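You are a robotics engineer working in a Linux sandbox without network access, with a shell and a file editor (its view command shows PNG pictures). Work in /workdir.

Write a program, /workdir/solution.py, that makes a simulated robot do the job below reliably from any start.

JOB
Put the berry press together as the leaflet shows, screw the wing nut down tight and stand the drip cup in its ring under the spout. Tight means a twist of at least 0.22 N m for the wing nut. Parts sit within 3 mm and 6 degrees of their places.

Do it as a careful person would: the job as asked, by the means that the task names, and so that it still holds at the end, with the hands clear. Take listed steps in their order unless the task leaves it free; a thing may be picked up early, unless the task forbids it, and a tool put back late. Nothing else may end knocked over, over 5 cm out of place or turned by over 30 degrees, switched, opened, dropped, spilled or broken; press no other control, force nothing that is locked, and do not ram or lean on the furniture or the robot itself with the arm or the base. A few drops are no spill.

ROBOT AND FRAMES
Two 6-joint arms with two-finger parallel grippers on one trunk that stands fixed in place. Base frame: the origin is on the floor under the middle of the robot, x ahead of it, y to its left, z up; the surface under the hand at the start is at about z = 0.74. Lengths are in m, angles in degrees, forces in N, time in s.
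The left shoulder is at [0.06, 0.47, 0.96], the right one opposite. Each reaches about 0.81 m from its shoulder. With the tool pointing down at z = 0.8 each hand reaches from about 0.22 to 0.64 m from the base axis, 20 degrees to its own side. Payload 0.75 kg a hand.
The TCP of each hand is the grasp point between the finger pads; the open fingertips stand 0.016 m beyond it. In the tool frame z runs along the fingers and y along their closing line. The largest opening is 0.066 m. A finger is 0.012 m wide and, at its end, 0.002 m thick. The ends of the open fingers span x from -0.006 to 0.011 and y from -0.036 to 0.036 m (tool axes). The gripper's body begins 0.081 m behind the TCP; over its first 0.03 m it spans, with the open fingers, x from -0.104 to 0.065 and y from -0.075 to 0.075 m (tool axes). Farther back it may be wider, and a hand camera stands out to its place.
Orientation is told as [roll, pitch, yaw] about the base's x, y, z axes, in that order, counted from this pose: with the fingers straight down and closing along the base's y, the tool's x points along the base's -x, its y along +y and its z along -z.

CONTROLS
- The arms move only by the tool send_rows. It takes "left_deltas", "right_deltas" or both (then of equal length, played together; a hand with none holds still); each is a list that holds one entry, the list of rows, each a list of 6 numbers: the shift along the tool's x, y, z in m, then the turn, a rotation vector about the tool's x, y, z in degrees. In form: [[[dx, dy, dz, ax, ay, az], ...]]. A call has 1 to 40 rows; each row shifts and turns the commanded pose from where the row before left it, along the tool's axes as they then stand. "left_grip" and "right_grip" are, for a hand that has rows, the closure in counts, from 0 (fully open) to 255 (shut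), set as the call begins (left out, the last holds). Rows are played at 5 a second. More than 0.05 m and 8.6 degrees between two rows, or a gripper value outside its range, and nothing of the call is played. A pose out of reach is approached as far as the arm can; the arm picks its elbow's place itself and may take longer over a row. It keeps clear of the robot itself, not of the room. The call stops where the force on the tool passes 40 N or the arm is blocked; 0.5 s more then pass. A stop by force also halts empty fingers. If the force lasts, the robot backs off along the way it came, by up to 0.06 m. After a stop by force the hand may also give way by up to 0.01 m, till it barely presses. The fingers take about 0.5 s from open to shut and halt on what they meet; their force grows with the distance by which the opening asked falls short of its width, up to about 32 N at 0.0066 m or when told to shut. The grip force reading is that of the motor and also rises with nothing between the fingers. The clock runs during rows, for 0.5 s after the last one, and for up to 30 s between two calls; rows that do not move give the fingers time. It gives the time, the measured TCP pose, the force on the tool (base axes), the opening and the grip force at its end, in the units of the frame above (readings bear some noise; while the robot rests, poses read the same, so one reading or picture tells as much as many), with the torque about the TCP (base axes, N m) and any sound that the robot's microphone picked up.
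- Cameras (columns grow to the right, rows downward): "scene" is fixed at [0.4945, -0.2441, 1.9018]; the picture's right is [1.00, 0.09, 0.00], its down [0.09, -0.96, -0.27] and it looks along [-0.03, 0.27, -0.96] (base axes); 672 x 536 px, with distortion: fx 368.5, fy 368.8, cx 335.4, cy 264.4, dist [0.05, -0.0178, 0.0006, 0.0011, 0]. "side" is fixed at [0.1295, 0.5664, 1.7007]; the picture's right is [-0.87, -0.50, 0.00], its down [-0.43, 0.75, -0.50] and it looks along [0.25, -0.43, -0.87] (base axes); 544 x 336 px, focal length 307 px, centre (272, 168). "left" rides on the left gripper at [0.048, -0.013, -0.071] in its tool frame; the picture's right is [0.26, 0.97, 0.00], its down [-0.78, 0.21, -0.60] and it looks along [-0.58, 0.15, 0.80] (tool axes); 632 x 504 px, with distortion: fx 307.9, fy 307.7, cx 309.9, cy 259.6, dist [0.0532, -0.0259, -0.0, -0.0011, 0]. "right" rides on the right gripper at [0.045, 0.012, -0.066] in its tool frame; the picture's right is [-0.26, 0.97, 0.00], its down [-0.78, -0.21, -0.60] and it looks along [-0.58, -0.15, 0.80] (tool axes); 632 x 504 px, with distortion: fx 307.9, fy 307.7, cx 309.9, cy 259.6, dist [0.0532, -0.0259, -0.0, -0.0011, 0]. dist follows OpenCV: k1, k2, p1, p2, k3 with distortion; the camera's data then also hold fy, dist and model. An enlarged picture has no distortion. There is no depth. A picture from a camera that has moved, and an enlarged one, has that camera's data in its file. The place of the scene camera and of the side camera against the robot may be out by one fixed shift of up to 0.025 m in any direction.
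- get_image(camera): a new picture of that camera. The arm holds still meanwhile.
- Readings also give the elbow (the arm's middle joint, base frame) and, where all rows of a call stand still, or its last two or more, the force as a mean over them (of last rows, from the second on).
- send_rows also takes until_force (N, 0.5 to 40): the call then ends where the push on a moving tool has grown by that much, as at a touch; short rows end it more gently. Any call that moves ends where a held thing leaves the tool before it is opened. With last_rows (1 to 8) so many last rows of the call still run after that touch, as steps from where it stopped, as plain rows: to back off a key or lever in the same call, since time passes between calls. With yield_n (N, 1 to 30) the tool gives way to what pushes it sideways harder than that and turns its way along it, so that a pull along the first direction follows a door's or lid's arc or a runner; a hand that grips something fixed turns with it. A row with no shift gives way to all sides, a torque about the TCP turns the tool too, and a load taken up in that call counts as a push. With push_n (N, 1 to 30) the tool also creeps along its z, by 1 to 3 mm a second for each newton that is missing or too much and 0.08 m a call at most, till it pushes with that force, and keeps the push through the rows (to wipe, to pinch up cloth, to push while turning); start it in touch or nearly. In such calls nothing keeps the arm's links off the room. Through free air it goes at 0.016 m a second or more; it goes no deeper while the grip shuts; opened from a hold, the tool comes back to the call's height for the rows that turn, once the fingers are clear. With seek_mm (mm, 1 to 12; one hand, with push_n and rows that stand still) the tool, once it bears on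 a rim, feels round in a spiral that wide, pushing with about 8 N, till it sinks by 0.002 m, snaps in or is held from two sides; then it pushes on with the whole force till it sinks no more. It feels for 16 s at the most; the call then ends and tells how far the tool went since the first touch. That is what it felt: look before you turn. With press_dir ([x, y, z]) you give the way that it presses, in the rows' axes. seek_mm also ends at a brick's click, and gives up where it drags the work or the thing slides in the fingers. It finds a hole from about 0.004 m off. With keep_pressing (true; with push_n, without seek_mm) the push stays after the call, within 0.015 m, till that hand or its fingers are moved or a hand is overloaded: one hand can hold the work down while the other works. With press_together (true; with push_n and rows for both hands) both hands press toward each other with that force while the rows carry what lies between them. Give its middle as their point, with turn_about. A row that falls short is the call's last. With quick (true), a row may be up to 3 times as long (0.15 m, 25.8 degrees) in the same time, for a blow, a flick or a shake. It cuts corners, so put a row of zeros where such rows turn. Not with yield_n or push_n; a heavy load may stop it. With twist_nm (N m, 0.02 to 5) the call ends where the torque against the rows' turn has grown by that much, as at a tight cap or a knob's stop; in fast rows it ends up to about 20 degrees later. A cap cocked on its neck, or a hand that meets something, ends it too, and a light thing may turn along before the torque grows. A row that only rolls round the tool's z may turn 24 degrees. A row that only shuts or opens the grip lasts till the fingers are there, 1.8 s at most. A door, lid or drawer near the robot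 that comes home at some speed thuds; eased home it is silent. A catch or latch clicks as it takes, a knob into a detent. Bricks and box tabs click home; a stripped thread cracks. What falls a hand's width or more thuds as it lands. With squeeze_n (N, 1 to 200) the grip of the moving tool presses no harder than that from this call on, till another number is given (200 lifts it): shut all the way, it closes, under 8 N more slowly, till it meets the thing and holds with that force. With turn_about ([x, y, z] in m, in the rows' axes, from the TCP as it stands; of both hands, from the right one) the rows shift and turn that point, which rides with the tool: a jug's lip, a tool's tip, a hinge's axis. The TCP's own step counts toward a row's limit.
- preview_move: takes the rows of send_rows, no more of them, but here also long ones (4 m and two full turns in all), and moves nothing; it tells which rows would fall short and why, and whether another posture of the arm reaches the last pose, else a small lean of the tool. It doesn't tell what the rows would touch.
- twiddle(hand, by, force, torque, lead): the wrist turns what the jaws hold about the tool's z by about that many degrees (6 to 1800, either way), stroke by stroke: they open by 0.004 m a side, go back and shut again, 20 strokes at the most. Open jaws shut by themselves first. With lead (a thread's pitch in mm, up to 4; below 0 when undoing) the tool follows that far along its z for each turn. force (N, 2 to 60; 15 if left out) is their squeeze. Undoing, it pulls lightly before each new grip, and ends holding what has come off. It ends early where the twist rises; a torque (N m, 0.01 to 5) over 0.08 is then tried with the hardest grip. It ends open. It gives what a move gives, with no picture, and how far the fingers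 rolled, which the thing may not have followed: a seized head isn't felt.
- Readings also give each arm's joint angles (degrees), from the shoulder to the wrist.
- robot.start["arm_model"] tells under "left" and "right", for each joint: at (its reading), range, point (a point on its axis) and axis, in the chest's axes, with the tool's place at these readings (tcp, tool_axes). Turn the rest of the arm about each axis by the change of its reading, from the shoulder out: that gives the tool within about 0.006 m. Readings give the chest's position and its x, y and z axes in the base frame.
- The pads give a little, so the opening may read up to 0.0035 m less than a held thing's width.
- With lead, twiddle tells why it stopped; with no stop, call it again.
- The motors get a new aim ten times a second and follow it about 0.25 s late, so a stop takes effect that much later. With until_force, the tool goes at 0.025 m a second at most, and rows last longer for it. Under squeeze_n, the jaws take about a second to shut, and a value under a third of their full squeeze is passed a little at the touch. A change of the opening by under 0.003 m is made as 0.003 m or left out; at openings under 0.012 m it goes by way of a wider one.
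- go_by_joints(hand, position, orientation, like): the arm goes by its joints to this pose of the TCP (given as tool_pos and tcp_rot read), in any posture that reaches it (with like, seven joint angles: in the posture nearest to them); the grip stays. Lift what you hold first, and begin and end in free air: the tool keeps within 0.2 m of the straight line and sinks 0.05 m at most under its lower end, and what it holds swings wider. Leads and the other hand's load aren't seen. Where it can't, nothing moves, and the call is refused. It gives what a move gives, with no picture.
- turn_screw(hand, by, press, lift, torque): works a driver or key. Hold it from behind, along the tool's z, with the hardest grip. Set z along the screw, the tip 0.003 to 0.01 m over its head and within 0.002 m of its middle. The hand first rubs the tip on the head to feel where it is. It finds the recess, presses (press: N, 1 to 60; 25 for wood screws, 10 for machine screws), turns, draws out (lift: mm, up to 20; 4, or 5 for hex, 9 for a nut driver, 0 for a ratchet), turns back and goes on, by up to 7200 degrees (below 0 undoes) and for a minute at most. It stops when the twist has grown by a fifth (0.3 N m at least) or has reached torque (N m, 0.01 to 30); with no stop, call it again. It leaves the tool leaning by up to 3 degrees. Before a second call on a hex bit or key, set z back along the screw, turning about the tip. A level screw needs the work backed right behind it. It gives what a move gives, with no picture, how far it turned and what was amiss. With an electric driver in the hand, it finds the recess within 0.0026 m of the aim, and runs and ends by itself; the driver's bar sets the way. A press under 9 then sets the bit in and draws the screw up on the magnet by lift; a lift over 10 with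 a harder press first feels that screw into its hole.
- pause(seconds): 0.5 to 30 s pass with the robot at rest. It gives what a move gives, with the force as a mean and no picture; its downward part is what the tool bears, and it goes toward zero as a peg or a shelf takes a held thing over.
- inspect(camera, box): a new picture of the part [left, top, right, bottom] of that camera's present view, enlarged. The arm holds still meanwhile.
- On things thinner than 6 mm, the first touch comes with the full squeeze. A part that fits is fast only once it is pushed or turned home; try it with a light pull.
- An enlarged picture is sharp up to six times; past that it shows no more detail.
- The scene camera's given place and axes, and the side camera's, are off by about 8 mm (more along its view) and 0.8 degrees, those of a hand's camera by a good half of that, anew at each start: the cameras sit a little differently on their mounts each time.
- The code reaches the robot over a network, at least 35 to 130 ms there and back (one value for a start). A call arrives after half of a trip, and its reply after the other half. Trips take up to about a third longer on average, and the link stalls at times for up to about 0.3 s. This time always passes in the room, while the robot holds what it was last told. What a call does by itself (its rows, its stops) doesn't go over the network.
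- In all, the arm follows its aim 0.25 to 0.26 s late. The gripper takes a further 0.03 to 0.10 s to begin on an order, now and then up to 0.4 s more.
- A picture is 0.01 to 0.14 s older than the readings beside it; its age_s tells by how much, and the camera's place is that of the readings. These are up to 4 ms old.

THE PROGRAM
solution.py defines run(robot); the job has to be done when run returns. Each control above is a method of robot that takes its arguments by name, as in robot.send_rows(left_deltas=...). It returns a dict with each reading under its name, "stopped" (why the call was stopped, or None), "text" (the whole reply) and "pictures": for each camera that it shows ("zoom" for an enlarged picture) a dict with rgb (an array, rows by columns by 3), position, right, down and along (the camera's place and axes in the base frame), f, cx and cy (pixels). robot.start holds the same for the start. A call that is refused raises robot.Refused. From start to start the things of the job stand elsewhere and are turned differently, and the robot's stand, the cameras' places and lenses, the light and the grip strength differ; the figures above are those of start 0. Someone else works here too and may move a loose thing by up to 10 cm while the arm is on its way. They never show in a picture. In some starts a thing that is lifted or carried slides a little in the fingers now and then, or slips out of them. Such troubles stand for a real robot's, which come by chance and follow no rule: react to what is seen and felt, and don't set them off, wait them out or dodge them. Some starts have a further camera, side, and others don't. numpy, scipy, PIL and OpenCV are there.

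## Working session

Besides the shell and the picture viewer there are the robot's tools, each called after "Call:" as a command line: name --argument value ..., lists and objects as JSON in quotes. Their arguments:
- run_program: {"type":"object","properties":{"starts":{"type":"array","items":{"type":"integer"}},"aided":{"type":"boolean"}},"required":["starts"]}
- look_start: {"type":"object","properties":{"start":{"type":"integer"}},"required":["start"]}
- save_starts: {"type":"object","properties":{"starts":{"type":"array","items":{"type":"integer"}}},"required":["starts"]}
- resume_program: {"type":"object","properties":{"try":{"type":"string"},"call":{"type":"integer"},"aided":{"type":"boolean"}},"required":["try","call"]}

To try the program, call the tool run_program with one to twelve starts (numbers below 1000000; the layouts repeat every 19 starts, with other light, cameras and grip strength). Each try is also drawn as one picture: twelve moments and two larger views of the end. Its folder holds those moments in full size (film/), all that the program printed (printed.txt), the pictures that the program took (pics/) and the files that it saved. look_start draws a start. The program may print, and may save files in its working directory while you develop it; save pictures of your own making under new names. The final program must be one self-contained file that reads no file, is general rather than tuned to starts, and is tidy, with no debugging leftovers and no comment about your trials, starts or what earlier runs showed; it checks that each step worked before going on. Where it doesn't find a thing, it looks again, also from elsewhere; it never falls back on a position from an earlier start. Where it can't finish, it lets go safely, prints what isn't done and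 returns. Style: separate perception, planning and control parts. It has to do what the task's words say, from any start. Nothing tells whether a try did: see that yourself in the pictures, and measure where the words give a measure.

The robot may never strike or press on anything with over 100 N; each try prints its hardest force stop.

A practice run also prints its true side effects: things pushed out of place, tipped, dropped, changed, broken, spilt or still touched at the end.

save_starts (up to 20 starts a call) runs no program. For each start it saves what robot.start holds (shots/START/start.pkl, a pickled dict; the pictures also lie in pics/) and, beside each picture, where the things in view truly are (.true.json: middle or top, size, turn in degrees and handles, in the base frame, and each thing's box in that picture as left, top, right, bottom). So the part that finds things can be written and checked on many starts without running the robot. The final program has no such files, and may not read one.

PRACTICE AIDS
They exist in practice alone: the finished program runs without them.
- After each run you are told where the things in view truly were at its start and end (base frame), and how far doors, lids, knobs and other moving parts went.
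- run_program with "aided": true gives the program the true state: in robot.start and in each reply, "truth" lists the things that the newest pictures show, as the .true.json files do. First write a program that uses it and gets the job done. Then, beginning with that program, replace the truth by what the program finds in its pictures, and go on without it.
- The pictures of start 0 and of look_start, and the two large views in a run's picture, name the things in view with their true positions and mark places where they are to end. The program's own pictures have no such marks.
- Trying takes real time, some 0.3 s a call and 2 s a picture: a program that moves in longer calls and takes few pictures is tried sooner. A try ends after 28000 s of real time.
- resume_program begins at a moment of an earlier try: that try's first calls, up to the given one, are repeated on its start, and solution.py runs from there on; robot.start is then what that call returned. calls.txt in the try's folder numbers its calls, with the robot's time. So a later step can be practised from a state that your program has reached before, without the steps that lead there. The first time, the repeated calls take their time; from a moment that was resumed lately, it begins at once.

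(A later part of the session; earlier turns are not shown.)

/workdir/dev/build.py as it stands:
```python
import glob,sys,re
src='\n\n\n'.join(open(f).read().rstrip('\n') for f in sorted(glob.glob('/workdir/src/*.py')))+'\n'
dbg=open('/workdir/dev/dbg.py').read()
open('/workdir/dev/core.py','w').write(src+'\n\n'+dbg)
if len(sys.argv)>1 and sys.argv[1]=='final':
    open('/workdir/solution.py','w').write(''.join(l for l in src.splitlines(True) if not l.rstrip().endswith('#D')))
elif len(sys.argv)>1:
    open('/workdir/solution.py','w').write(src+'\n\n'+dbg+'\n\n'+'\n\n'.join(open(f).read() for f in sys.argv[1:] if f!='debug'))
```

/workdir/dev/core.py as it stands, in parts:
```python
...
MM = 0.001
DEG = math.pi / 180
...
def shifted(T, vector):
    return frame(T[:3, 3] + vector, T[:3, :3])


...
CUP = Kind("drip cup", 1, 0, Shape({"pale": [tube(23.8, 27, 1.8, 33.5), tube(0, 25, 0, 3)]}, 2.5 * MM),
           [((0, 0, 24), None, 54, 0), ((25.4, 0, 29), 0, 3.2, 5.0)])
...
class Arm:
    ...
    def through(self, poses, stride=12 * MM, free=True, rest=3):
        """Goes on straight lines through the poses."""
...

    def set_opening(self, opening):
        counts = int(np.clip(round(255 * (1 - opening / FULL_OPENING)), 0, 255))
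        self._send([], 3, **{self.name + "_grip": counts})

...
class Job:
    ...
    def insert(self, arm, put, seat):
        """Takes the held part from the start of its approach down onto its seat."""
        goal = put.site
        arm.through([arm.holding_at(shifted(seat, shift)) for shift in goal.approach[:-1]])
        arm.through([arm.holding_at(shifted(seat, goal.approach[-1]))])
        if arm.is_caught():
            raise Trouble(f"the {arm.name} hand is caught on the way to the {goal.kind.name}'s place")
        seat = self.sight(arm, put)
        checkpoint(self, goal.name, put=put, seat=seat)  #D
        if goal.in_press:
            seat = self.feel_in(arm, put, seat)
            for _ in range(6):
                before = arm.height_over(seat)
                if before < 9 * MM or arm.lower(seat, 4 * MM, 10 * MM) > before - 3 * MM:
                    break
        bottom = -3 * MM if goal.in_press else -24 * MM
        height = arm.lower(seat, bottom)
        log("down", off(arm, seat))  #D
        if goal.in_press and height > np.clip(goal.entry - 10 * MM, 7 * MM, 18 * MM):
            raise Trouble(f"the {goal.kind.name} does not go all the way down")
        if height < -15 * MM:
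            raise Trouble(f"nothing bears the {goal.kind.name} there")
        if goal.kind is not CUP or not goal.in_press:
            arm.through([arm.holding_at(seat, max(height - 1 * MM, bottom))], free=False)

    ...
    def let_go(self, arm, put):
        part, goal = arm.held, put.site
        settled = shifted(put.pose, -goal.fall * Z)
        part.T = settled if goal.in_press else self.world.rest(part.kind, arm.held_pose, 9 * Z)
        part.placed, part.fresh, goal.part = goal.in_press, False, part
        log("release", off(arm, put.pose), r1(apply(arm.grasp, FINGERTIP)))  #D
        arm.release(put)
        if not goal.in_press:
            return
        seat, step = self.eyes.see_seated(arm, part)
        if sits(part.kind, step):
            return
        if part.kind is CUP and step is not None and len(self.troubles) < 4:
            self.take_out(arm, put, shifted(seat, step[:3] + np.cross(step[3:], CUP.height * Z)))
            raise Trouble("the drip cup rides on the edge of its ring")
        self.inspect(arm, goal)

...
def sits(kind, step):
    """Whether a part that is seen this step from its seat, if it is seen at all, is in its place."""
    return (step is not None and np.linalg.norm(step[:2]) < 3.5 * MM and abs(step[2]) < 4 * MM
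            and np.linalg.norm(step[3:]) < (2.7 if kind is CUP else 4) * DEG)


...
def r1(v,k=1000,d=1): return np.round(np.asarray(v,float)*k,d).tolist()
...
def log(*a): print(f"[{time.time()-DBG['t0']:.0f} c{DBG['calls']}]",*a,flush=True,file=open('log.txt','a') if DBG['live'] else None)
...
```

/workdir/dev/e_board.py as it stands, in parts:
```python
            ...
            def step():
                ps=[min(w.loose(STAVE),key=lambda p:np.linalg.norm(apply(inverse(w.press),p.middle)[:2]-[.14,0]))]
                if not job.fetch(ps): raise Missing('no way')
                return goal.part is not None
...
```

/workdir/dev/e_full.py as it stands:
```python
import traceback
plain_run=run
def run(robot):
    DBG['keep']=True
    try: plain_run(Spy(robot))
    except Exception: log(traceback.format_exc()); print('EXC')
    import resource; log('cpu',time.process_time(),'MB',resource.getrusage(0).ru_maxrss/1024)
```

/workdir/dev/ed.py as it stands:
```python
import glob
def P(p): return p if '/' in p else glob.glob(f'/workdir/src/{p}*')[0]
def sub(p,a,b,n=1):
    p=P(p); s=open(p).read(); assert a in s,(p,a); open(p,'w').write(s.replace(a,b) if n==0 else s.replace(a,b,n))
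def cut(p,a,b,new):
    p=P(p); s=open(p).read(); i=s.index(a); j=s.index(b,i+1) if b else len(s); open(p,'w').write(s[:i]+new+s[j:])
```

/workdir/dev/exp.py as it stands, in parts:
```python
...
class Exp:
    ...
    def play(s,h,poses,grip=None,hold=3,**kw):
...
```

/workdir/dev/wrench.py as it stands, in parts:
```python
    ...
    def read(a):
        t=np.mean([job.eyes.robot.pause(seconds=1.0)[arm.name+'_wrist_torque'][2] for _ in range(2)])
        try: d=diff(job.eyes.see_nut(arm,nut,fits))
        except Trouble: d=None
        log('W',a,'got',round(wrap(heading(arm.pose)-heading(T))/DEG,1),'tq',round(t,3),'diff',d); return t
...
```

Call:
run_program --starts '[78,88,79,80,81]'

```text
start 78: the program ran to its end; ended at 1762 s after 889 calls; force stops 0; side effects: none; picture: runs/070_start78/film.png
truly, at the start (base frame, m): sieve disc middle [0.33, -0.148, 0.759], turned -92.0 degrees; basket stave middle [0.462, 0.608, 0.779], turned -143.0 degrees; basket stave middle [0.344, 0.504, 0.787], turned 2.0 degrees; basket stave middle [0.354, 0.425, 0.787], turned -7.0 degrees; basket stave middle [0.394, 0.239, 0.77], turned -8.0 degrees; basket stave middle [0.364, 0.563, 0.779], turned -119.0 degrees; basket stave middle [0.634, 0.23, 0.779], turned -85.0 degrees; basket stave middle [0.297, 0.235, 0.779], turned -88.0 degrees; basket stave middle [0.649, 0.046, 0.779], turned -96.0 degrees; steel hoop middle [0.488, 0.405, 0.765], turned 84.0 degrees; press plate middle [0.325, -0.271, 0.778], turned -92.0 degrees; spacer block middle [0.497, -0.235, 0.753], turned -103.0 degrees; spacer block middle [0.403, -0.392, 0.745], turned -46.0 degrees; thrust washer middle [0.434, -0.301, 0.76], turned -92.0 degrees; drip cup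 middle [0.603, -0.26, 0.762], turned -85.0 degrees; wing nut middle [0.604, -0.123, 0.758], turned -31.0 degrees
truly, at the end (base frame, m): sieve disc middle [0.438, 0.119, 0.825], turned -2.0 degrees; basket stave middle [0.493, 0.12, 0.853], turned 0.0 degrees; basket stave middle [0.383, 0.12, 0.853], turned 180.0 degrees; basket stave middle [0.477, 0.159, 0.853], turned 45.0 degrees; basket stave middle [0.438, 0.065, 0.853], turned 90.0 degrees; basket stave middle [0.477, 0.081, 0.853], turned 135.0 degrees; basket stave middle [0.399, 0.159, 0.853], turned 135.0 degrees; basket stave middle [0.399, 0.081, 0.853], turned 45.0 degrees; basket stave middle [0.438, 0.175, 0.853], turned -90.0 degrees; steel hoop middle [0.439, 0.119, 0.881], turned -90.0 degrees; press plate middle [0.439, 0.12, 0.866], turned 132.0 degrees; spacer block middle [0.439, 0.12, 0.912], turned -163.0 degrees; spacer block middle [0.438, 0.119, 0.901], turned 180.0 degrees; thrust washer middle [0.438, 0.12, 0.922], turned 179.0 degrees; drip cup middle [0.438, -0.012, 0.775], turned -54.0 degrees; wing nut middle [0.438, 0.12, 0.938], turned 5.0 degrees
sieve disc: the sieve disc is not where it was
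stave 7: no stave can be brought to its place
The press is together, the nut is tight, the cup is in its ring.

start 88: the program ran to its end; ended at 1487 s after 793 calls; force stops 0; side effects: none; picture: runs/070_start88/film.png
truly, at the start (base frame, m): sieve disc middle [0.321, -0.189, 0.759], turned 173.0 degrees; basket stave middle [0.336, 0.604, 0.779], turned 45.0 degrees; basket stave middle [0.286, 0.438, 0.787], turned 104.0 degrees; basket stave middle [0.429, 0.423, 0.787], turned 15.0 degrees; basket stave middle [0.427, 0.362, 0.787], turned 32.0 degrees; basket stave middle [0.438, 0.316, 0.787], turned -103.0 degrees; basket stave middle [0.493, 0.289, 0.787], turned -16.0 degrees; basket stave middle [0.575, 0.236, 0.747], turned 140.0 degrees; basket stave middle [0.585, 0.177, 0.779], turned -25.0 degrees; steel hoop middle [0.575, 0.439, 0.76], turned -1.0 degrees; press plate middle [0.443, -0.134, 0.778], turned 176.0 degrees; spacer block middle [0.642, 0.174, 0.745], turned 82.0 degrees; spacer block middle [0.586, -0.303, 0.753], turned -5.0 degrees; thrust washer middle [0.431, -0.31, 0.76], turned -88.0 degrees; drip cup middle [0.595, -0.038, 0.757], turned -164.0 degrees; wing nut middle [0.64, -0.151, 0.752], turned 87.0 degrees
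truly, at the end (base frame, m): sieve disc middle [0.438, 0.12, 0.825], turned -66.0 degrees; basket stave middle [0.438, 0.174, 0.853], turned -90.0 degrees; basket stave middle [0.477, 0.159, 0.853], turned -135.0 degrees; basket stave middle [0.383, 0.12, 0.853], turned 180.0 degrees; basket stave middle [0.399, 0.159, 0.853], turned 135.0 degrees; basket stave middle [0.477, 0.081, 0.853], turned 135.0 degrees; basket stave middle [0.493, 0.12, 0.853], turned 0.0 degrees; basket stave middle [0.399, 0.081, 0.853], turned 45.0 degrees; basket stave middle [0.438, 0.065, 0.853], turned 90.0 degrees; steel hoop middle [0.438, 0.12, 0.881], turned -89.0 degrees; press plate middle [0.437, 0.12, 0.866], turned 99.0 degrees; spacer block middle [0.439, 0.12, 0.901], turned 101.0 degrees; spacer block middle [0.438, 0.12, 0.912], turned 57.0 degrees; thrust washer middle [0.438, 0.119, 0.922], turned 136.0 degrees; drip cup middle [0.439, -0.012, 0.775], turned -119.0 degrees; wing nut middle [0.438, 0.12, 0.938], turned 36.0 degrees
hoop: the hoop hangs down in the fingers
The press is together, the nut is tight, the cup is in its ring.

start 79: the program ran to its end; ended at 1569 s after 831 calls; force stops 0; side effects: none; picture: runs/070_start79/film.png
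truly, at the start (base frame, m): sieve disc middle [0.298, -0.174, 0.759], turned 177.0 degrees; basket stave middle [0.414, 0.173, 0.767], turned 90.0 degrees; basket stave middle [0.287, 0.567, 0.779], turned -4.0 degrees; basket stave middle [0.38, 0.335, 0.787], turned -84.0 degrees; basket stave middle [0.474, 0.309, 0.787], turned -2.0 degrees; basket stave middle [0.412, 0.271, 0.787], turned 76.0 degrees; basket stave middle [0.537, 0.186, 0.779], turned -82.0 degrees; basket stave middle [0.328, 0.535, 0.779], turned -95.0 degrees; basket stave middle [0.422, 0.2, 0.767], turned -90.0 degrees; steel hoop middle [0.471, 0.477, 0.758], turned -161.0 degrees; press plate middle [0.323, -0.424, 0.775], turned -5.0 degrees; spacer block middle [0.689, -0.28, 0.745], turned 84.0 degrees; spacer block middle [0.518, -0.299, 0.753], turned 156.0 degrees; thrust washer middle [0.408, -0.36, 0.76], turned -90.0 degrees; drip cup middle [0.498, -0.48, 0.757], turned -118.0 degrees; wing nut middle [0.511, -0.153, 0.76], turned -4.0 degrees
truly, at the end (base frame, m): sieve disc middle [0.388, 0.07, 0.825], turned -16.0 degrees; basket stave middle [0.388, 0.125, 0.853], turned 90.0 degrees; basket stave middle [0.349, 0.108, 0.853], turned 135.0 degrees; basket stave middle [0.388, 0.015, 0.853], turned 90.0 degrees; basket stave middle [0.349, 0.031, 0.853], turned -135.0 degrees; basket stave middle [0.427, 0.031, 0.853], turned 135.0 degrees; basket stave middle [0.443, 0.07, 0.853], turned -180.0 degrees; basket stave middle [0.427, 0.109, 0.853], turned 45.0 degrees; basket stave middle [0.333, 0.07, 0.853], turned 0.0 degrees; steel hoop middle [0.389, 0.069, 0.881], turned -90.0 degrees; press plate middle [0.388, 0.071, 0.866], turned 150.0 degrees; spacer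 block middle [0.389, 0.069, 0.912], turned 97.0 degrees; spacer block middle [0.388, 0.069, 0.901], turned 63.0 degrees; thrust washer middle [0.388, 0.069, 0.922], turned 150.0 degrees; drip cup middle [0.386, -0.065, 0.775], turned -89.0 degrees; wing nut middle [0.388, 0.07, 0.938], turned 21.0 degrees
drip cup: the right hand is caught on the way to the drip cup's place
The press is together, the nut is tight, the cup is in its ring.

start 80: the program ran to its end; ended at 1508 s after 775 calls; force stops 0; side effects: none; picture: runs/070_start80/film.png
truly, at the start (base frame, m): sieve disc middle [0.356, -0.173, 0.759], turned -127.0 degrees; basket stave middle [0.29, 0.382, 0.787], turned 175.0 degrees; basket stave middle [0.326, 0.592, 0.779], turned -31.0 degrees; basket stave middle [0.674, 0.348, 0.779], turned -180.0 degrees; basket stave middle [0.362, 0.37, 0.787], turned -58.0 degrees; basket stave middle [0.357, 0.537, 0.787], turned -11.0 degrees; basket stave middle [0.433, 0.257, 0.779], turned -123.0 degrees; basket stave middle [0.511, 0.607, 0.747], turned 107.0 degrees; basket stave middle [0.603, 0.113, 0.779], turned -123.0 degrees; steel hoop middle [0.528, 0.412, 0.765], turned -90.0 degrees; press plate middle [0.322, -0.363, 0.778], turned 79.0 degrees; spacer block middle [0.612, 0.03, 0.745], turned -157.0 degrees; spacer block middle [0.616, -0.239, 0.752], turned 30.0 degrees; thrust washer middle [0.448, -0.353, 0.76], turned -94.0 degrees; drip cup middle [0.599, -0.065, 0.757], turned -110.0 degrees; wing nut middle [0.609, -0.356, 0.757], turned 52.0 degrees
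truly, at the end (base frame, m): sieve disc middle [0.439, 0.12, 0.825], turned 98.0 degrees; basket stave middle [0.493, 0.12, 0.853], turned 0.0 degrees; basket stave middle [0.477, 0.081, 0.853], turned 135.0 degrees; basket stave middle [0.438, 0.175, 0.853], turned -90.0 degrees; basket stave middle [0.477, 0.159, 0.853], turned 46.0 degrees; basket stave middle [0.399, 0.081, 0.853], turned 45.0 degrees; basket stave middle [0.399, 0.159, 0.853], turned -45.0 degrees; basket stave middle [0.438, 0.065, 0.853], turned 90.0 degrees; basket stave middle [0.383, 0.12, 0.853], turned 180.0 degrees; steel hoop middle [0.438, 0.118, 0.881], turned -91.0 degrees; press plate middle [0.438, 0.121, 0.866], turned -85.0 degrees; spacer block middle [0.438, 0.119, 0.912], turned -129.0 degrees; spacer block middle [0.439, 0.119, 0.901], turned 105.0 degrees; thrust washer middle [0.438, 0.12, 0.922], turned 178.0 degrees; drip cup middle [0.438, -0.013, 0.775], turned -65.0 degrees; wing nut middle [0.438, 0.12, 0.938], turned 34.0 degrees
The press is together, the nut is tight, the cup is in its ring.

start 81: the program ran to its end; ended at 1746 s after 853 calls; force stops 0; side effects: none; picture: runs/070_start81/film.png
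truly, at the start (base frame, m): sieve disc middle [0.557, -0.23, 0.759], turned 24.0 degrees; basket stave middle [0.502, 0.358, 0.779], turned 1.0 degrees; basket stave middle [0.447, 0.409, 0.787], turned -161.0 degrees; basket stave middle [0.445, 0.458, 0.787], turned 160.0 degrees; basket stave middle [0.353, 0.563, 0.787], turned -172.0 degrees; basket stave middle [0.327, 0.687, 0.747], turned -92.0 degrees; basket stave middle [0.624, 0.312, 0.779], turned -115.0 degrees; basket stave middle [0.603, 0.271, 0.779], turned -107.0 degrees; basket stave middle [0.403, 0.363, 0.779], turned 178.0 degrees; steel hoop middle [0.542, 0.591, 0.761], turned -146.0 degrees; press plate middle [0.331, -0.104, 0.778], turned -91.0 degrees; spacer block middle [0.643, -0.109, 0.745], turned 70.0 degrees; spacer block middle [0.436, -0.095, 0.753], turned 115.0 degrees; thrust washer middle [0.458, -0.21, 0.76], turned -90.0 degrees; drip cup middle [0.627, 0.071, 0.757], turned 112.0 degrees; wing nut middle [0.361, -0.335, 0.752], turned -91.0 degrees
truly, at the end (base frame, m): sieve disc middle [0.439, 0.219, 0.825], turned 177.0 degrees; basket stave middle [0.383, 0.22, 0.853], turned 180.0 degrees; basket stave middle [0.4, 0.259, 0.853], turned -45.0 degrees; basket stave middle [0.477, 0.181, 0.853], turned -45.0 degrees; basket stave middle [0.438, 0.165, 0.853], turned -90.0 degrees; basket stave middle [0.399, 0.181, 0.853], turned 45.0 degrees; basket stave middle [0.493, 0.22, 0.853], turned -180.0 degrees; basket stave middle [0.438, 0.275, 0.853], turned 90.0 degrees; basket stave middle [0.477, 0.259, 0.853], turned -135.0 degrees; steel hoop middle [0.438, 0.219, 0.881], turned 90.0 degrees; press plate middle [0.438, 0.22, 0.866], turned -60.0 degrees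; spacer block middle [0.438, 0.219, 0.912], turned 72.0 degrees; spacer block middle [0.438, 0.22, 0.901], turned -124.0 degrees; thrust washer middle [0.439, 0.22, 0.922], turned 88.0 degrees; drip cup middle [0.439, 0.088, 0.775], turned -142.0 degrees; wing nut middle [0.438, 0.22, 0.938], turned -52.0 degrees
looking ahead: the drip cup is not where it was
The press is together, the nut is tight, the cup is in its ring.
```

```bash
cd /workdir && grep -n "RING_X\|^CUP" -A1 src/20_models.py | head -20; L=$(grep -n "##### drip cup" runs/070_start79/log.txt | cut -d: -f1); tail -n +$L runs/070_start79/log.txt | cut -c1-190; grep -h "freer" runs/070*/log.txt | head; cat dev/stat.py | head -20
```

```text
7:SPINDLE_TOP, RING_X, RING_FLOOR = 206.4 * MM, 132.8 * MM, 19.5 * MM
8-THREAD_START, STACK_TOP, PITCH = 198 * MM, 186 * MM, 2 * MM  # the way of the nut
--
102:CUP = Kind("drip cup", 1, 0, Shape({"pale": [tube(23.8, 27, 1.8, 33.5), tube(0, 25, 0, 3)]}, 2.5 * MM),
103-           [((0, 0, 24), None, 54, 0), ((25.4, 0, 29), 0, 3.2, 5.0)])
[1139 c792] ##### drip cup
[1140 c792] ===== at[50,-48]:r 0.3 w54z24 t-4 o66 > drip :r 0.5 w54z24 t-5 o66
[1143 c795] see drip cup 0.97 0.87 [-0.5, 0.8, 4.3]mm [1.4, -2.7, 0.2]deg
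[1144 c795] chain at[50,-48]:r 0.3 w54z24 t-7 o66 > drip :r 0.5 w54z24 t-5 o66
[1146 c798] see drip cup 0.94 0.87 [0.1, -0.1, 0.4]mm [-0.3, 0.1, 0.1]deg
[1147 c801] at part [-1.6, -0.3, -0.4] [0.09, -0.1, -0.07] [-6.6, 0.3, 2.8]
[1149 c803] closed [52.0, 54.0] [0.02, 0.14, 0.0] [-5.9, -0.3, 3.1] 9.7
[1156 c808] held 0.79 0.82 [-0.5, -0.2, 0.1]mm [0.1, 0.0, -0.0]deg [0.12, 0.09, 0.09]
[1156 c808] press 0.67 0.24 [1.9, -0.3, -1.8]mm [-0.2, -0.3, -0.4]deg [0.16, 0.08, 0.21]
[1156 c808] slip [0.2, -2.2, 0.4]mm [-0.3, 0.1, 0.3]deg
[1162 c811] TROUBLE drip cup the right hand is caught on the way to the drip cup's place
[1163 c812] held 0.74 0.76 [-0.0, -0.1, 0.0]mm [0.2, 0.0, -0.0]deg [0.13, 0.12, 0.1]
[1166 c815] held 0.78 0.79 [-0.0, 0.1, -0.0]mm [-0.2, -0.0, 0.0]deg [0.12, 0.1, 0.1]
[1166 c815] press 0.66 0.24 [2.1, -0.1, -2.0]mm [-0.3, -0.3, -0.4]deg [0.15, 0.08, 0.23]
[1166 c815] slip [-0.0, -0.0, -0.0]mm [0.0, 0.2, 0.0]deg
[1173 c818] held 0.67 0.71 [-0.2, -0.2, 0.2]mm [0.2, -0.1, -0.0]deg [0.11, 0.1, 0.11]
[1173 c818] press 0.63 0.2 [1.2, -1.6, -1.3]mm [-0.5, -0.1, -0.5]deg [0.2, 0.06, 0.21]
[1177 c821] try 0 [0.6, 0.4, 6.1]mm [0.1, -0.2, -0.1]deg
[1177 c822]    lower [3.0, 0.6] -1.0
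[1178 c823]    lower [0.0, 1.0] -1.3
[1180 c824]    lower [-3.0, 1.5] -0.3
[1180 c824] in 0 [0.1, 0.8, -1.5]mm [0.1, -0.2, -0.2]deg
[1181 c825]    lower [-3.0, 1.4] 0.9
[1181 c825] down [0.1, 0.8, -1.6]mm [0.1, -0.2, -0.2]deg
[1181 c825] release [-0.7, 2.1, -1.7]mm [0.5, 0.1, -0.7]deg [0.3, -2.6, 17.6]
[1183 c828] press 0.66 0.26 [1.4, -1.9, -1.7]mm [-0.6, -0.2, -0.5]deg [0.14, 0.09, 0.2]
[1183 c828] seated 0.96 0.96 0.73 [-1.6, -1.4, -0.3]mm [-0.1, 0.1, -0.0]deg
[1186 c831] cpu 187.888398404 MB 328.91015625
[361 c235] freer 0.52 0.57 [-0.2, -1.3, -0.5]mm [-0.8, 0.3, -0.3]deg
[365 c238] freer 0.57 0.58 [0.1, 0.0, -0.0]mm [0.1, -0.1, -0.1]deg
[381 c253] freer 0.57 0.57 [0.0, -0.0, -0.0]mm [-0.0, -0.0, -0.1]deg
[399 c268] freer 0.54 0.53 [0.1, -0.0, -0.0]mm [-0.0, -0.0, -0.0]deg
[415 c283] freer 0.56 0.57 [-0.0, -0.3, -0.0]mm [-0.1, 0.0, -0.1]deg
[671 c471] freer 0.58 0.57 [-0.0, -0.0, -0.0]mm [0.0, 0.0, 0.0]deg
[992 c717] freer 0.55 0.56 [-0.0, -0.0, -0.0]mm [-0.0, 0.0, 0.0]deg
import sys,glob,re,collections
S=collections.defaultdict(list)
for pat in sys.argv[1:]:
  for f in sorted(glob.glob(f'runs/{pat}*/log.txt')):
    key=None;n=0
    for l in open(f):
        m=re.search(r'\] (chain|anew) (.*)',l)
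        if m:
            hs=m.group(2).split(' > '); h=hs[1] if m.group(1)=='chain' and len(hs)>1 else hs[0]
            g=re.search(r'w(\d+)z(\d+) t(-?\d+)',h)
            if g:
                nm=h.split(':')[0]; t=abs(int(g.group(3)))
                key=('S w'+g.group(1)+(' top' if int(g.group(2))>60 else '') if re.match(r'S\d',nm) else nm)+(' t>35' if t>35 else '')
        if '] try ' in l: n+=1
        if '] in ' in l or 'does not go in' in l: S[key].append(n if '] in ' in l else -n); n=0
for k in sorted(S,key=str): print(k,len(S[k]),dict(sorted(collections.Counter(S[k]).items())))
```

```bash
cd /workdir && sed -n 1,35p src/20_models.py; for f in runs/0[4-7]*/log.txt; do L=$(grep -n "##### drip cup" $f | tail -1 | cut -d: -f1); [ -n "$L" ] && echo -n "$(echo $f | cut -d/ -f2 | cut -d_ -f2) " && tail -n +$L $f | grep "\] seated" | tail -1 | cut -d' ' -f7-9; done | paste - - - | column -t -s$'\t'
```

```text
# ======================================================================================
# Models of the press, its parts and the gripper (sizes in mm, as the cameras see them)
# ======================================================================================

# The press frame lies on the table under the spindle, with x toward the spout.
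POCKET_RADIUS, POCKET_TOP, DISH_FLOOR = 55 * MM, 88.3 * MM, 74 * MM
SPINDLE_TOP, RING_X, RING_FLOOR = 206.4 * MM, 132.8 * MM, 19.5 * MM
THREAD_START, STACK_TOP, PITCH = 198 * MM, 186 * MM, 2 * MM  # the way of the nut
SHOULDER = 60 * MM  # the height on a stave at which the hoop rests


def press_shape():
    red = [tube(85.5, 89.6, 79.3, 93)] + [box((88, 111.3), ys, (72.1, 85.8)) for ys in ((11.2, 13.8), (-13.8, -11.2))]
    for k in range(8):
        red += [box(xs, ys, (73, 88.3), k * math.pi / 4)
                for xs, ys in (((44.65, 47.75), (-19.3, 19.3)), ((62.25, 65.35), (-19.3, 19.3)),
                               ((47.75, 62.25), (16.2, 19.3)), ((47.75, 62.25), (-19.3, -16.2)))]
    steel = [tube(0, 7.9, 119, 204), tube(0, 6.5, 202, 206.4), tube(28.1, 31.6, 17.8, 22.8, 132.8)]
    hidden = [tube(0, 85.5, 70, 74), tube(0, 8, 74, 120), box((80, 111), (-11, 11), (71, 73))]

    def keep(p):
        at_spout = (p[:, 0] > 80) & (p[:, 0] < 91) & (np.abs(p[:, 1]) < 16)
        return ~at_spout & (np.abs(p[:, 2] - 119) > 1) & (np.abs(p[:, 2] - 204) > 0.1)

    return Shape({"red": red, "steel": steel, "wood": [box((-104.1, 178.8), (-104, 104), (0, 17.8))], None: hidden},
                 4 * MM, keep)


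PRESS = press_shape()
PRESS_BULK = Shape({None: [box((-104, 179), (-104, 104), (0, 18)), tube(0, 66, 18, 70), tube(0, 89, 68, 74),
                           tube(85, 90, 70, 93), tube(44.5, 68, 70, 88), box((85, 112), (-14, 14), (70, 86)),
                           tube(0, 8, 70, 206), tube(28, 31.6, 18, 23, 132.8)]})
PRESS_BODY = Shape({None: PRESS_BULK.solids[1:-1]})
RACK = Shape({"tray": [box((-127.5, 127.5), (-160.7, 160.7), (0, 8))]
              + [box((-75.3, 75.3), (y - 4, y + 4), (8, 18)) for y in (43.7, 113.5)]bash: column: command not found
```

```bash
cd /workdir && python3 - <<'E'
import glob,re,numpy as np
o=[]
for f in sorted(glob.glob('runs/0[3-7]*/log.txt')):
    t=open(f).read()
    if '##### drip cup' not in t: continue
    t=t[t.rindex('##### drip cup'):]
    m=re.findall(r'\] seated ([\d.]+) [\d.]+ [\d.]+ (\[.*?\])mm (\[.*?\])',t); r=re.findall(r'\] release (\[.*?\])mm',t); d=re.findall(r'\] down (\[.*?\])mm',t)
    if m: s=eval(m[-1][1]); o.append((round(float(np.hypot(*s[:2])),1),f[5:16],s,eval(d[-1]),m[-1][0]))
print([x[0] for x in sorted(o)])
for x in sorted(o)[-8:]: print(x)
E
ls runs/070_start79/s*.jpg | tail -1; python3 - <<'E'
import cv2,glob
f=sorted(glob.glob('/workdir/runs/070_start79/pics/*right.png'))[-1]
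a=cv2.imread(f); g=sorted(glob.glob('/workdir/runs/070_start79/s*.jpg'))[-1]; b=cv2.imread(g)
import numpy as np
cv2.imwrite('/tmp/v.jpg',cv2.resize(np.hstack([a,cv2.resize(b,a.shape[1::-1])])[:380],None,fx=1.5,fy=1.5,interpolation=cv2.INTER_CUBIC))
E
```

```text
[0.1, 0.3, 0.3, 0.4, 0.6, 0.8, 0.8, 0.9, 0.9, 0.9, 0.9, 0.9, 1.0, 1.2, 1.2, 1.3, 1.3, 1.4, 1.4, 1.4, 1.5, 1.5, 1.5, 1.6, 1.6, 1.6, 1.6, 1.6, 1.6, 1.6, 1.7, 1.7, 1.7, 1.8, 1.8, 1.8, 1.8, 1.9, 1.9, 1.9, 1.9, 2.1, 2.1, 2.1, 2.2, 2.3, 2.6, 2.7, 2.8, 2.9, 3.1, 3.3, 3.3]
(2.3, '048_start58', [2.3, -0.3, -0.9], [-2.1, -1.5, -0.7], '0.94')
(2.6, '059_start75', [1.7, 2.0, -0.9], [-0.8, -2.4, -0.9], '0.94')
(2.7, '049_start60', [1.0, 2.5, -1.1], [-0.1, -2.7, -0.7], '0.9')
(2.8, '037_start45', [1.6, 2.3, -1.2], [-0.2, -2.7, -0.9], '0.99')
(2.9, '059_start83', [2.4, 1.6, -1.0], [-1.0, -2.9, -0.8], '0.96')
(3.1, '043_start51', [-1.6, -2.7, 1.5], [0.5, 0.7, 0.7], '0.85')
(3.3, '051_start64', [2.9, 1.5, -1.2], [-2.0, -2.7, -0.6], '0.86')
(3.3, '059_start76', [2.5, 2.2, -1.1], [-1.4, -3.7, 1.4], '0.94')
runs/070_start79/s103.jpg
```

View /tmp/v.jpg

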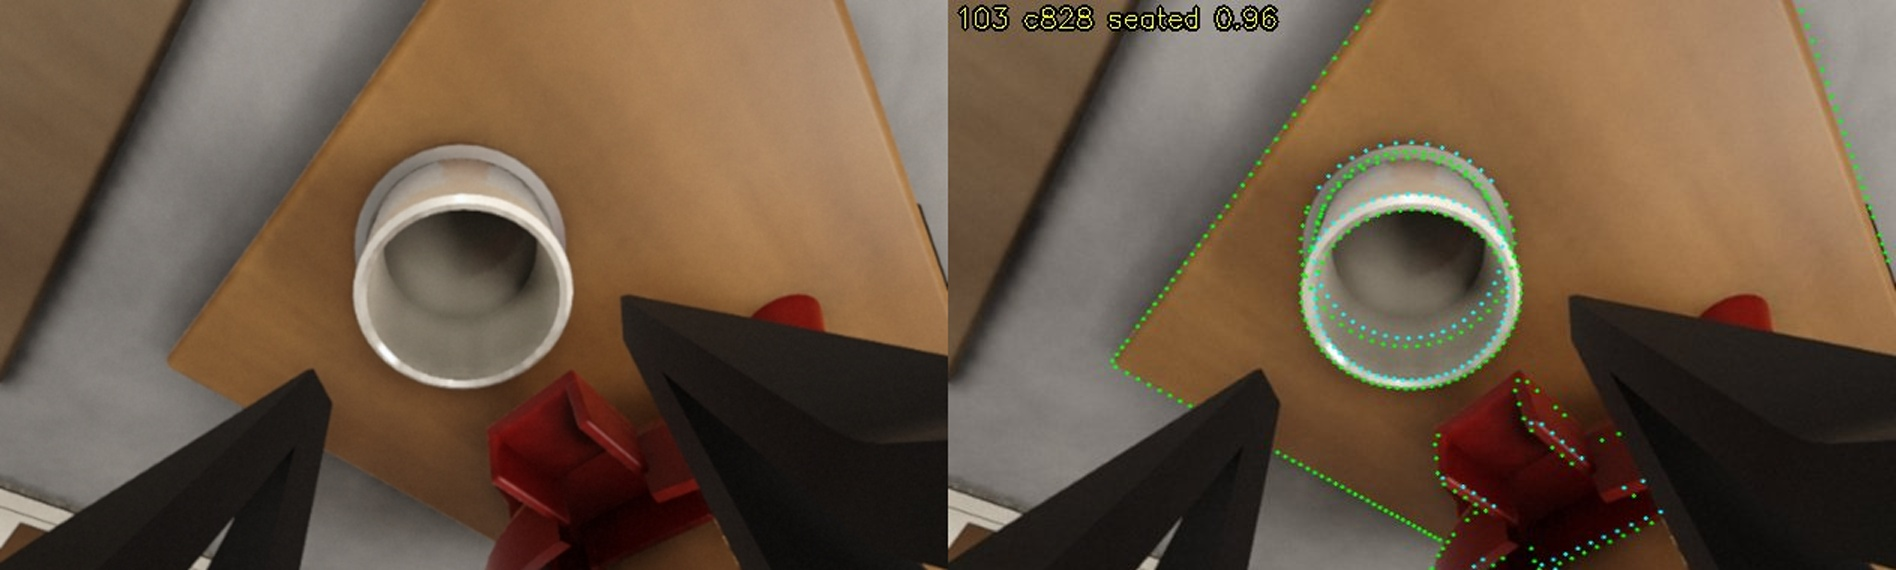

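```bash
cd /workdir && for r in 059_start76 051_start64 059_start83 049_start60 070_start80; do echo == $r; L=$(grep -n "##### drip cup" runs/$r/log.txt | cut -d: -f1); tail -n +$L runs/$r/log.txt | grep -A14 "\] try " | tail -13 | grep -v "cpu\|held\|press" | cut -d' ' -f2- | cut -c1-110; done
```

```text
== 059_start76
c782] try 0 [-1.7, -0.3, 6.5]mm [0.3, 0.3, -0.1]deg
c783]    lower [3.0, 2.8] 0.8
c784]    lower [0.0, 3.8] 1.7
c785]    lower [-3.0, 4.6] 1.8
c785] in 0 [-1.5, -3.9, 1.7]mm [-0.5, 0.5, -0.2]deg
c786]    lower [-3.0, 4.3] -0.2
c786] down [-1.4, -3.7, 1.4]mm [-0.4, 0.5, -0.2]deg
c789] seated 0.94 0.92 0.87 [2.5, 2.2, -1.1]mm [1.5, -1.5, 0.0]deg
== 051_start64
c774] try 0 [-1.0, -0.3, 5.6]mm [-0.0, 0.1, -0.3]deg
c775]    lower [3.0, 0.9] 0.5
c776]    lower [-0.0, 1.9] 0.5
c777]    lower [-3.0, 2.6] -0.2
c777] in 0 [-2.0, -2.7, -0.4]mm [-0.4, 0.2, -0.3]deg
c778]    lower [-3.0, 2.4] -0.1
c778] down [-2.0, -2.7, -0.6]mm [-0.4, 0.2, -0.3]deg
c781] seated 0.86 0.87 0.87 [2.9, 1.5, -1.2]mm [1.5, -1.1, 0.0]deg
== 059_start83
c856] try 0 [-1.8, -1.6, 6.5]mm [0.0, 0.3, 0.0]deg
c857]    lower [3.0, 2.8] 1.9
c858]    lower [-0.0, 1.9] 1.9
c859]    lower [-3.0, 2.4] 2.6
c859] in 0 [-1.0, -2.9, -0.6]mm [-0.2, 0.4, 0.3]deg
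c860]    lower [-3.0, 2.2] -0.2
c860] down [-1.0, -2.9, -0.8]mm [-0.2, 0.4, 0.3]deg
c863] seated 0.96 0.92 0.81 [2.4, 1.6, -1.0]mm [0.6, -1.7, 0.0]deg
== 049_start60
c795] try 0 [1.0, -1.9, 8.2]mm [-0.4, -0.2, 0.4]deg
c796]    lower [3.0, 0.1] -0.7
c797]    lower [0.0, 0.5] -0.3
c798]    lower [-3.0, 2.6] 0.3
c798] in 0 [-0.1, -3.0, -0.4]mm [-0.5, 0.1, -0.2]deg
c799]    lower [-3.0, 2.2] 0.4
c799] down [-0.1, -2.7, -0.7]mm [-0.5, 0.1, -0.2]deg
c802] seated 0.9 0.85 0.87 [1.0, 2.5, -1.1]mm [1.3, -0.8, 0.0]deg
c805]   miss right [-11.9, -7.6, 1.8] [8.0, 0.7, -0.2, -5.2, -0.3, 4.3] [-0.4, 0.3, -1.4, -0.1, 0.7, -0.2] [-4
== 070_start80
c765] try 0 [-1.3, -0.7, 7.6]mm [0.1, 0.1, -0.0]deg
c766]    lower [3.0, -2.0] 0.7
c767]    lower [0.0, 0.3] 3.4
c768]    lower [-3.0, 3.5] 5.5
c768] in 0 [0.2, 0.7, 0.5]mm [0.2, -0.0, -0.1]deg
c769]    lower [-3.0, 3.5] 0.2
c769] down [0.4, 1.0, 0.5]mm [0.3, -0.0, -0.1]deg
c769] release [-0.1, 1.8, 0.8]mm [0.2, 0.1, -0.3]deg [-0.0, 3.3, 18.7]
c772] seated 0.94 0.95 0.92 [0.1, 0.0, 0.5]mm [-0.1, -0.1, 0.0]deg
```

```bash
cd /workdir && cat > /tmp/p.py <<'E'
import sys; sys.path.insert(0,'dev')
from ed import *
sub('50','''    def set_opening(self, opening):''','''    def centre(self, seat):
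        """Slides the held part, which has come down, to the middle of a seat that leaves it play."""
        for _ in range(7):
            stray = (self.held_pose - seat)[:3, 3] * [1, 1, 0]
            log("   centre", r1((self.held_pose - seat)[:3, 3]), r1(self.force, 1))  #D
            if np.linalg.norm(stray) < 1 * MM:
                return
            self.through([shifted(self.aimed_pose, -0.6 * stray)], free=False)

    def set_opening(self, opening):''')
sub('60','''        if goal.kind is not CUP or not goal.in_press:
            arm.through(''','''        if goal.kind is CUP and goal.in_press:
            arm.centre(seat)
        else:
            arm.through(''')
sub('60','''    return (step is not None and np.linalg.norm(step[:2]) < 3.5 * MM and abs(step[2]) < 4 * MM
            and np.linalg.norm(step[3:]) < (2.7 if kind is CUP else 4) * DEG)''','''    shift, lean = (2.7 * MM, 2.7 * DEG) if kind is CUP else (3.5 * MM, 4 * DEG)
    return (step is not None and np.linalg.norm(step[:2]) < shift and abs(step[2]) < 4 * MM
            and np.linalg.norm(step[3:]) < lean)''')
sub('60','''the drip cup rides on the edge of its ring''','''the drip cup does not stand squarely in its ring''')
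E
python3 /tmp/p.py && python3 dev/build.py dev/e_full.py
```

```text
(no output)
```

Call:
run_program --starts '[82,86,89,90,91]'

```text
start 82: the program ran to its end; ended at 2595 s after 1629 calls; force stops 0; side effects: none; picture: runs/071_start82/film.png
truly, at the start (base frame, m): sieve disc middle [0.411, -0.14, 0.759], turned -91.0 degrees; basket stave middle [0.336, 0.602, 0.779], turned -80.0 degrees; basket stave middle [0.291, 0.177, 0.779], turned -72.0 degrees; basket stave middle [0.465, 0.325, 0.787], turned 38.0 degrees; basket stave middle [0.343, 0.408, 0.787], turned 4.0 degrees; basket stave middle [0.63, 0.357, 0.779], turned -133.0 degrees; basket stave middle [0.606, 0.209, 0.779], turned 158.0 degrees; basket stave middle [0.275, 0.238, 0.779], turned 178.0 degrees; basket stave middle [0.646, 0.071, 0.779], turned -96.0 degrees; steel hoop middle [0.511, 0.481, 0.761], turned -84.0 degrees; press plate middle [0.527, -0.193, 0.778], turned -87.0 degrees; spacer block middle [0.304, -0.425, 0.745], turned 48.0 degrees; spacer block middle [0.409, -0.389, 0.745], turned 57.0 degrees; thrust washer middle [0.518, -0.29, 0.76], turned -91.0 degrees; drip cup middle [0.653, -0.28, 0.765], turned -144.0 degrees; wing nut middle [0.621, -0.09, 0.76], turned 146.0 degrees
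truly, at the end (base frame, m): sieve disc middle [0.438, 0.12, 0.825], turned -4.0 degrees; basket stave middle [0.477, 0.081, 0.853], turned 135.0 degrees; basket stave middle [0.438, 0.175, 0.853], turned 90.0 degrees; basket stave middle [0.477, 0.158, 0.853], turned -135.0 degrees; basket stave middle [0.438, 0.065, 0.853], turned -90.0 degrees; basket stave middle [0.399, 0.158, 0.853], turned 135.0 degrees; basket stave middle [0.383, 0.12, 0.853], turned 180.0 degrees; basket stave middle [0.493, 0.119, 0.853], turned 0.0 degrees; basket stave middle [0.399, 0.081, 0.853], turned -135.0 degrees; steel hoop middle [0.439, 0.119, 0.881], turned 90.0 degrees; press plate middle [0.437, 0.119, 0.866], turned 9.0 degrees; spacer block middle [0.437, 0.12, 0.901], turned -93.0 degrees; spacer block middle [0.437, 0.12, 0.912], turned -93.0 degrees; thrust washer middle [0.438, 0.12, 0.922], turned -77.0 degrees; drip cup middle [0.439, -0.013, 0.775], turned -114.0 degrees; wing nut middle [0.438, 0.119, 0.938], turned 129.0 degrees
wing nut: the right arm stopped: stopped in row 10 (right hand): the held thing left the tool; the commanded pose is now the measured one
screwing down: the wing nut does not get snug
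screwing down: the wing nut does not get snug
screwing down: the wing nut does not get snug
screwing down: the wing nut does not get snug
Not done: tightening the wing nut
Built in, but not seen to sit: wing nut

start 86: the program ran to its end; ended at 1718 s after 1031 calls; force stops 0; side effects: none; picture: runs/071_start86/film.png
truly, at the start (base frame, m): sieve disc middle [0.348, -0.162, 0.759], turned -90.0 degrees; basket stave middle [0.365, 0.586, 0.747], turned -109.0 degrees; basket stave middle [0.501, 0.243, 0.759], turned -90.0 degrees; basket stave middle [0.365, 0.4, 0.787], turned -1.0 degrees; basket stave middle [0.281, 0.581, 0.779], turned -170.0 degrees; basket stave middle [0.356, 0.45, 0.787], turned -179.0 degrees; basket stave middle [0.435, 0.531, 0.787], turned -29.0 degrees; basket stave middle [0.366, 0.293, 0.787], turned -142.0 degrees; basket stave middle [0.658, 0.304, 0.771], turned 174.0 degrees; steel hoop middle [0.528, 0.412, 0.765], turned -90.0 degrees; press plate middle [0.348, -0.285, 0.778], turned -90.0 degrees; spacer block middle [0.675, -0.144, 0.745], turned 108.0 degrees; spacer block middle [0.458, -0.232, 0.753], turned -90.0 degrees; thrust washer middle [0.458, -0.31, 0.76], turned -90.0 degrees; drip cup middle [0.443, -0.421, 0.757], turned 138.0 degrees; wing nut middle [0.545, -0.401, 0.752], turned -141.0 degrees
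truly, at the end (base frame, m): sieve disc middle [0.438, 0.12, 0.825], turned -164.0 degrees; basket stave middle [0.383, 0.12, 0.853], turned 0.0 degrees; basket stave middle [0.438, 0.065, 0.853], turned 90.0 degrees; basket stave middle [0.493, 0.12, 0.853], turned -180.0 degrees; basket stave middle [0.399, 0.081, 0.853], turned -135.0 degrees; basket stave middle [0.399, 0.159, 0.853], turned -44.0 degrees; basket stave middle [0.477, 0.081, 0.853], turned 135.0 degrees; basket stave middle [0.477, 0.159, 0.853], turned 45.0 degrees; basket stave middle [0.438, 0.175, 0.853], turned 90.0 degrees; steel hoop middle [0.438, 0.119, 0.881], turned 91.0 degrees; press plate middle [0.438, 0.119, 0.866], turned 97.0 degrees; spacer block middle [0.438, 0.12, 0.912], turned 136.0 degrees; spacer block middle [0.438, 0.119, 0.901], turned -3.0 degrees; thrust washer middle [0.455, -0.364, 0.748], turned 53.0 degrees; drip cup middle [0.44, -0.42, 0.757], turned 137.0 degrees; wing nut middle [0.545, -0.401, 0.752], turned -141.0 degrees
thrust washer: the right arm stopped: stopped in row 5 (right hand): the held thing left the tool; the commanded pose is now the measured one
thrust washer: the fingers did not close on the thrust washer
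thrust washer: the fingers did not close on the thrust washer
thrust washer: the fingers did not close on the thrust washer
thrust washer: no thrust washer is to be found
thrust washer: no thrust washer can be brought to its place
thrust washer: the thrust washer is not where it was
thrust washer: no thrust washer can be brought to its place
thrust washer: no thrust washer is to be found
Giving up: thrust washer did not work out
Not done: thrust washer, wing nut, drip cup, tightening the wing nut

start 89: the program ran to its end; ended at 1523 s after 764 calls; force stops 0; side effects: none; picture: runs/071_start89/film.png
truly, at the start (base frame, m): sieve disc middle [0.363, -0.149, 0.759], turned 78.0 degrees; basket stave middle [0.397, 0.255, 0.779], turned 173.0 degrees; basket stave middle [0.508, 0.539, 0.787], turned 53.0 degrees; basket stave middle [0.442, 0.57, 0.779], turned -80.0 degrees; basket stave middle [0.288, 0.167, 0.779], turned -8.0 degrees; basket stave middle [0.591, 0.243, 0.779], turned -78.0 degrees; basket stave middle [0.493, 0.241, 0.76], turned -90.0 degrees; basket stave middle [0.664, 0.291, 0.779], turned -95.0 degrees; basket stave middle [0.431, 0.516, 0.787], turned 107.0 degrees; steel hoop middle [0.578, 0.418, 0.763], turned 94.0 degrees; press plate middle [0.465, -0.427, 0.77], turned -160.0 degrees; spacer block middle [0.651, 0.141, 0.745], turned -44.0 degrees; spacer block middle [0.664, -0.343, 0.75], turned 77.0 degrees; thrust washer middle [0.493, -0.298, 0.76], turned -91.0 degrees; drip cup middle [0.386, -0.248, 0.765], turned 61.0 degrees; wing nut middle [0.697, -0.184, 0.752], turned 163.0 degrees
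truly, at the end (base frame, m): sieve disc middle [0.438, 0.12, 0.825], turned 4.0 degrees; basket stave middle [0.438, 0.175, 0.853], turned -90.0 degrees; basket stave middle [0.383, 0.12, 0.853], turned -180.0 degrees; basket stave middle [0.493, 0.12, 0.853], turned 0.0 degrees; basket stave middle [0.477, 0.081, 0.853], turned -45.0 degrees; basket stave middle [0.399, 0.158, 0.853], turned 135.0 degrees; basket stave middle [0.477, 0.159, 0.853], turned -135.0 degrees; basket stave middle [0.438, 0.065, 0.853], turned -90.0 degrees; basket stave middle [0.399, 0.081, 0.853], turned -135.0 degrees; steel hoop middle [0.437, 0.12, 0.881], turned 90.0 degrees; press plate middle [0.438, 0.12, 0.866], turned 19.0 degrees; spacer block middle [0.439, 0.12, 0.901], turned -14.0 degrees; spacer block middle [0.439, 0.12, 0.912], turned 149.0 degrees; thrust washer middle [0.438, 0.12, 0.922], turned 180.0 degrees; drip cup middle [0.438, -0.014, 0.775], turned -121.0 degrees; wing nut middle [0.438, 0.12, 0.938], turned -159.0 degrees
The press is together, the nut is tight, the cup is in its ring.

start 90: the program ran to its end; ended at 1507 s after 771 calls; force stops 0; side effects: none; picture: runs/071_start90/film.png
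truly, at the start (base frame, m): sieve disc middle [0.367, -0.231, 0.759], turned 93.0 degrees; basket stave middle [0.464, 0.347, 0.787], turned 53.0 degrees; basket stave middle [0.344, 0.323, 0.787], turned -5.0 degrees; basket stave middle [0.391, 0.616, 0.779], turned -78.0 degrees; basket stave middle [0.64, 0.157, 0.779], turned -115.0 degrees; basket stave middle [0.302, 0.578, 0.779], turned -87.0 degrees; basket stave middle [0.588, 0.253, 0.779], turned 133.0 degrees; basket stave middle [0.288, 0.226, 0.779], turned 61.0 degrees; basket stave middle [0.634, 0.261, 0.779], turned -178.0 degrees; steel hoop middle [0.521, 0.501, 0.76], turned 114.0 degrees; press plate middle [0.348, -0.402, 0.77], turned -120.0 degrees; spacer block middle [0.619, 0.016, 0.745], turned -88.0 degrees; spacer block middle [0.502, -0.393, 0.745], turned -81.0 degrees; thrust washer middle [0.458, -0.31, 0.76], turned -90.0 degrees; drip cup middle [0.363, -0.131, 0.765], turned -27.0 degrees; wing nut middle [0.573, -0.188, 0.76], turned 0.0 degrees
truly, at the end (base frame, m): sieve disc middle [0.438, 0.119, 0.825], turned -27.0 degrees; basket stave middle [0.493, 0.12, 0.853], turned 180.0 degrees; basket stave middle [0.399, 0.159, 0.853], turned 135.0 degrees; basket stave middle [0.477, 0.081, 0.853], turned 135.0 degrees; basket stave middle [0.438, 0.065, 0.853], turned -90.0 degrees; basket stave middle [0.399, 0.081, 0.853], turned 45.0 degrees; basket stave middle [0.438, 0.175, 0.853], turned 90.0 degrees; basket stave middle [0.383, 0.12, 0.853], turned -180.0 degrees; basket stave middle [0.477, 0.159, 0.853], turned -135.0 degrees; steel hoop middle [0.438, 0.119, 0.881], turned -90.0 degrees; press plate middle [0.438, 0.12, 0.866], turned 98.0 degrees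; spacer block middle [0.439, 0.12, 0.912], turned -75.0 degrees; spacer block middle [0.437, 0.119, 0.901], turned -127.0 degrees; thrust washer middle [0.439, 0.12, 0.922], turned 57.0 degrees; drip cup middle [0.437, -0.014, 0.775], turned 18.0 degrees; wing nut middle [0.438, 0.12, 0.938], turned 37.0 degrees
The press is together, the nut is tight, the cup is in its ring.

start 91: the program ran to its end; ended at 1468 s after 787 calls; force stops 0; side effects: none; picture: runs/071_start91/film.png
truly, at the start (base frame, m): sieve disc middle [0.383, -0.361, 0.759], turned 75.0 degrees; basket stave middle [0.359, 0.1, 0.787], turned 69.0 degrees; basket stave middle [0.299, 0.148, 0.787], turned 132.0 degrees; basket stave middle [0.29, 0.197, 0.787], turned -171.0 degrees; basket stave middle [0.532, 0.389, 0.779], turned 50.0 degrees; basket stave middle [0.421, 0.333, 0.787], turned 95.0 degrees; basket stave middle [0.291, 0.387, 0.779], turned 105.0 degrees; basket stave middle [0.593, 0.045, 0.779], turned 35.0 degrees; basket stave middle [0.64, -0.058, 0.779], turned 27.0 degrees; steel hoop middle [0.555, 0.188, 0.762], turned 1.0 degrees; press plate middle [0.369, -0.54, 0.778], turned -83.0 degrees; spacer block middle [0.489, -0.591, 0.745], turned 88.0 degrees; spacer block middle [0.544, -0.315, 0.753], turned -132.0 degrees; thrust washer middle [0.458, -0.51, 0.76], turned -90.0 degrees; drip cup middle [0.596, -0.534, 0.765], turned -67.0 degrees; wing nut middle [0.578, -0.429, 0.76], turned 15.0 degrees
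truly, at the end (base frame, m): sieve disc middle [0.437, -0.081, 0.825], turned -131.0 degrees; basket stave middle [0.438, -0.135, 0.853], turned 90.0 degrees; basket stave middle [0.477, -0.119, 0.853], turned 135.0 degrees; basket stave middle [0.493, -0.08, 0.853], turned 180.0 degrees; basket stave middle [0.383, -0.08, 0.853], turned 180.0 degrees; basket stave middle [0.477, -0.041, 0.853], turned -135.0 degrees; basket stave middle [0.438, -0.025, 0.853], turned -90.0 degrees; basket stave middle [0.399, -0.119, 0.853], turned 45.0 degrees; basket stave middle [0.399, -0.042, 0.853], turned -45.0 degrees; steel hoop middle [0.439, -0.081, 0.881], turned -89.0 degrees; press plate middle [0.438, -0.08, 0.866], turned 169.0 degrees; spacer block middle [0.438, -0.081, 0.901], turned -2.0 degrees; spacer block middle [0.438, -0.081, 0.912], turned 123.0 degrees; thrust washer middle [0.438, -0.08, 0.922], turned -75.0 degrees; drip cup middle [0.437, -0.214, 0.775], turned 68.0 degrees; wing nut middle [0.438, -0.08, 0.938], turned 16.0 degrees
The press is together, the nut is tight, the cup is in its ring.
```

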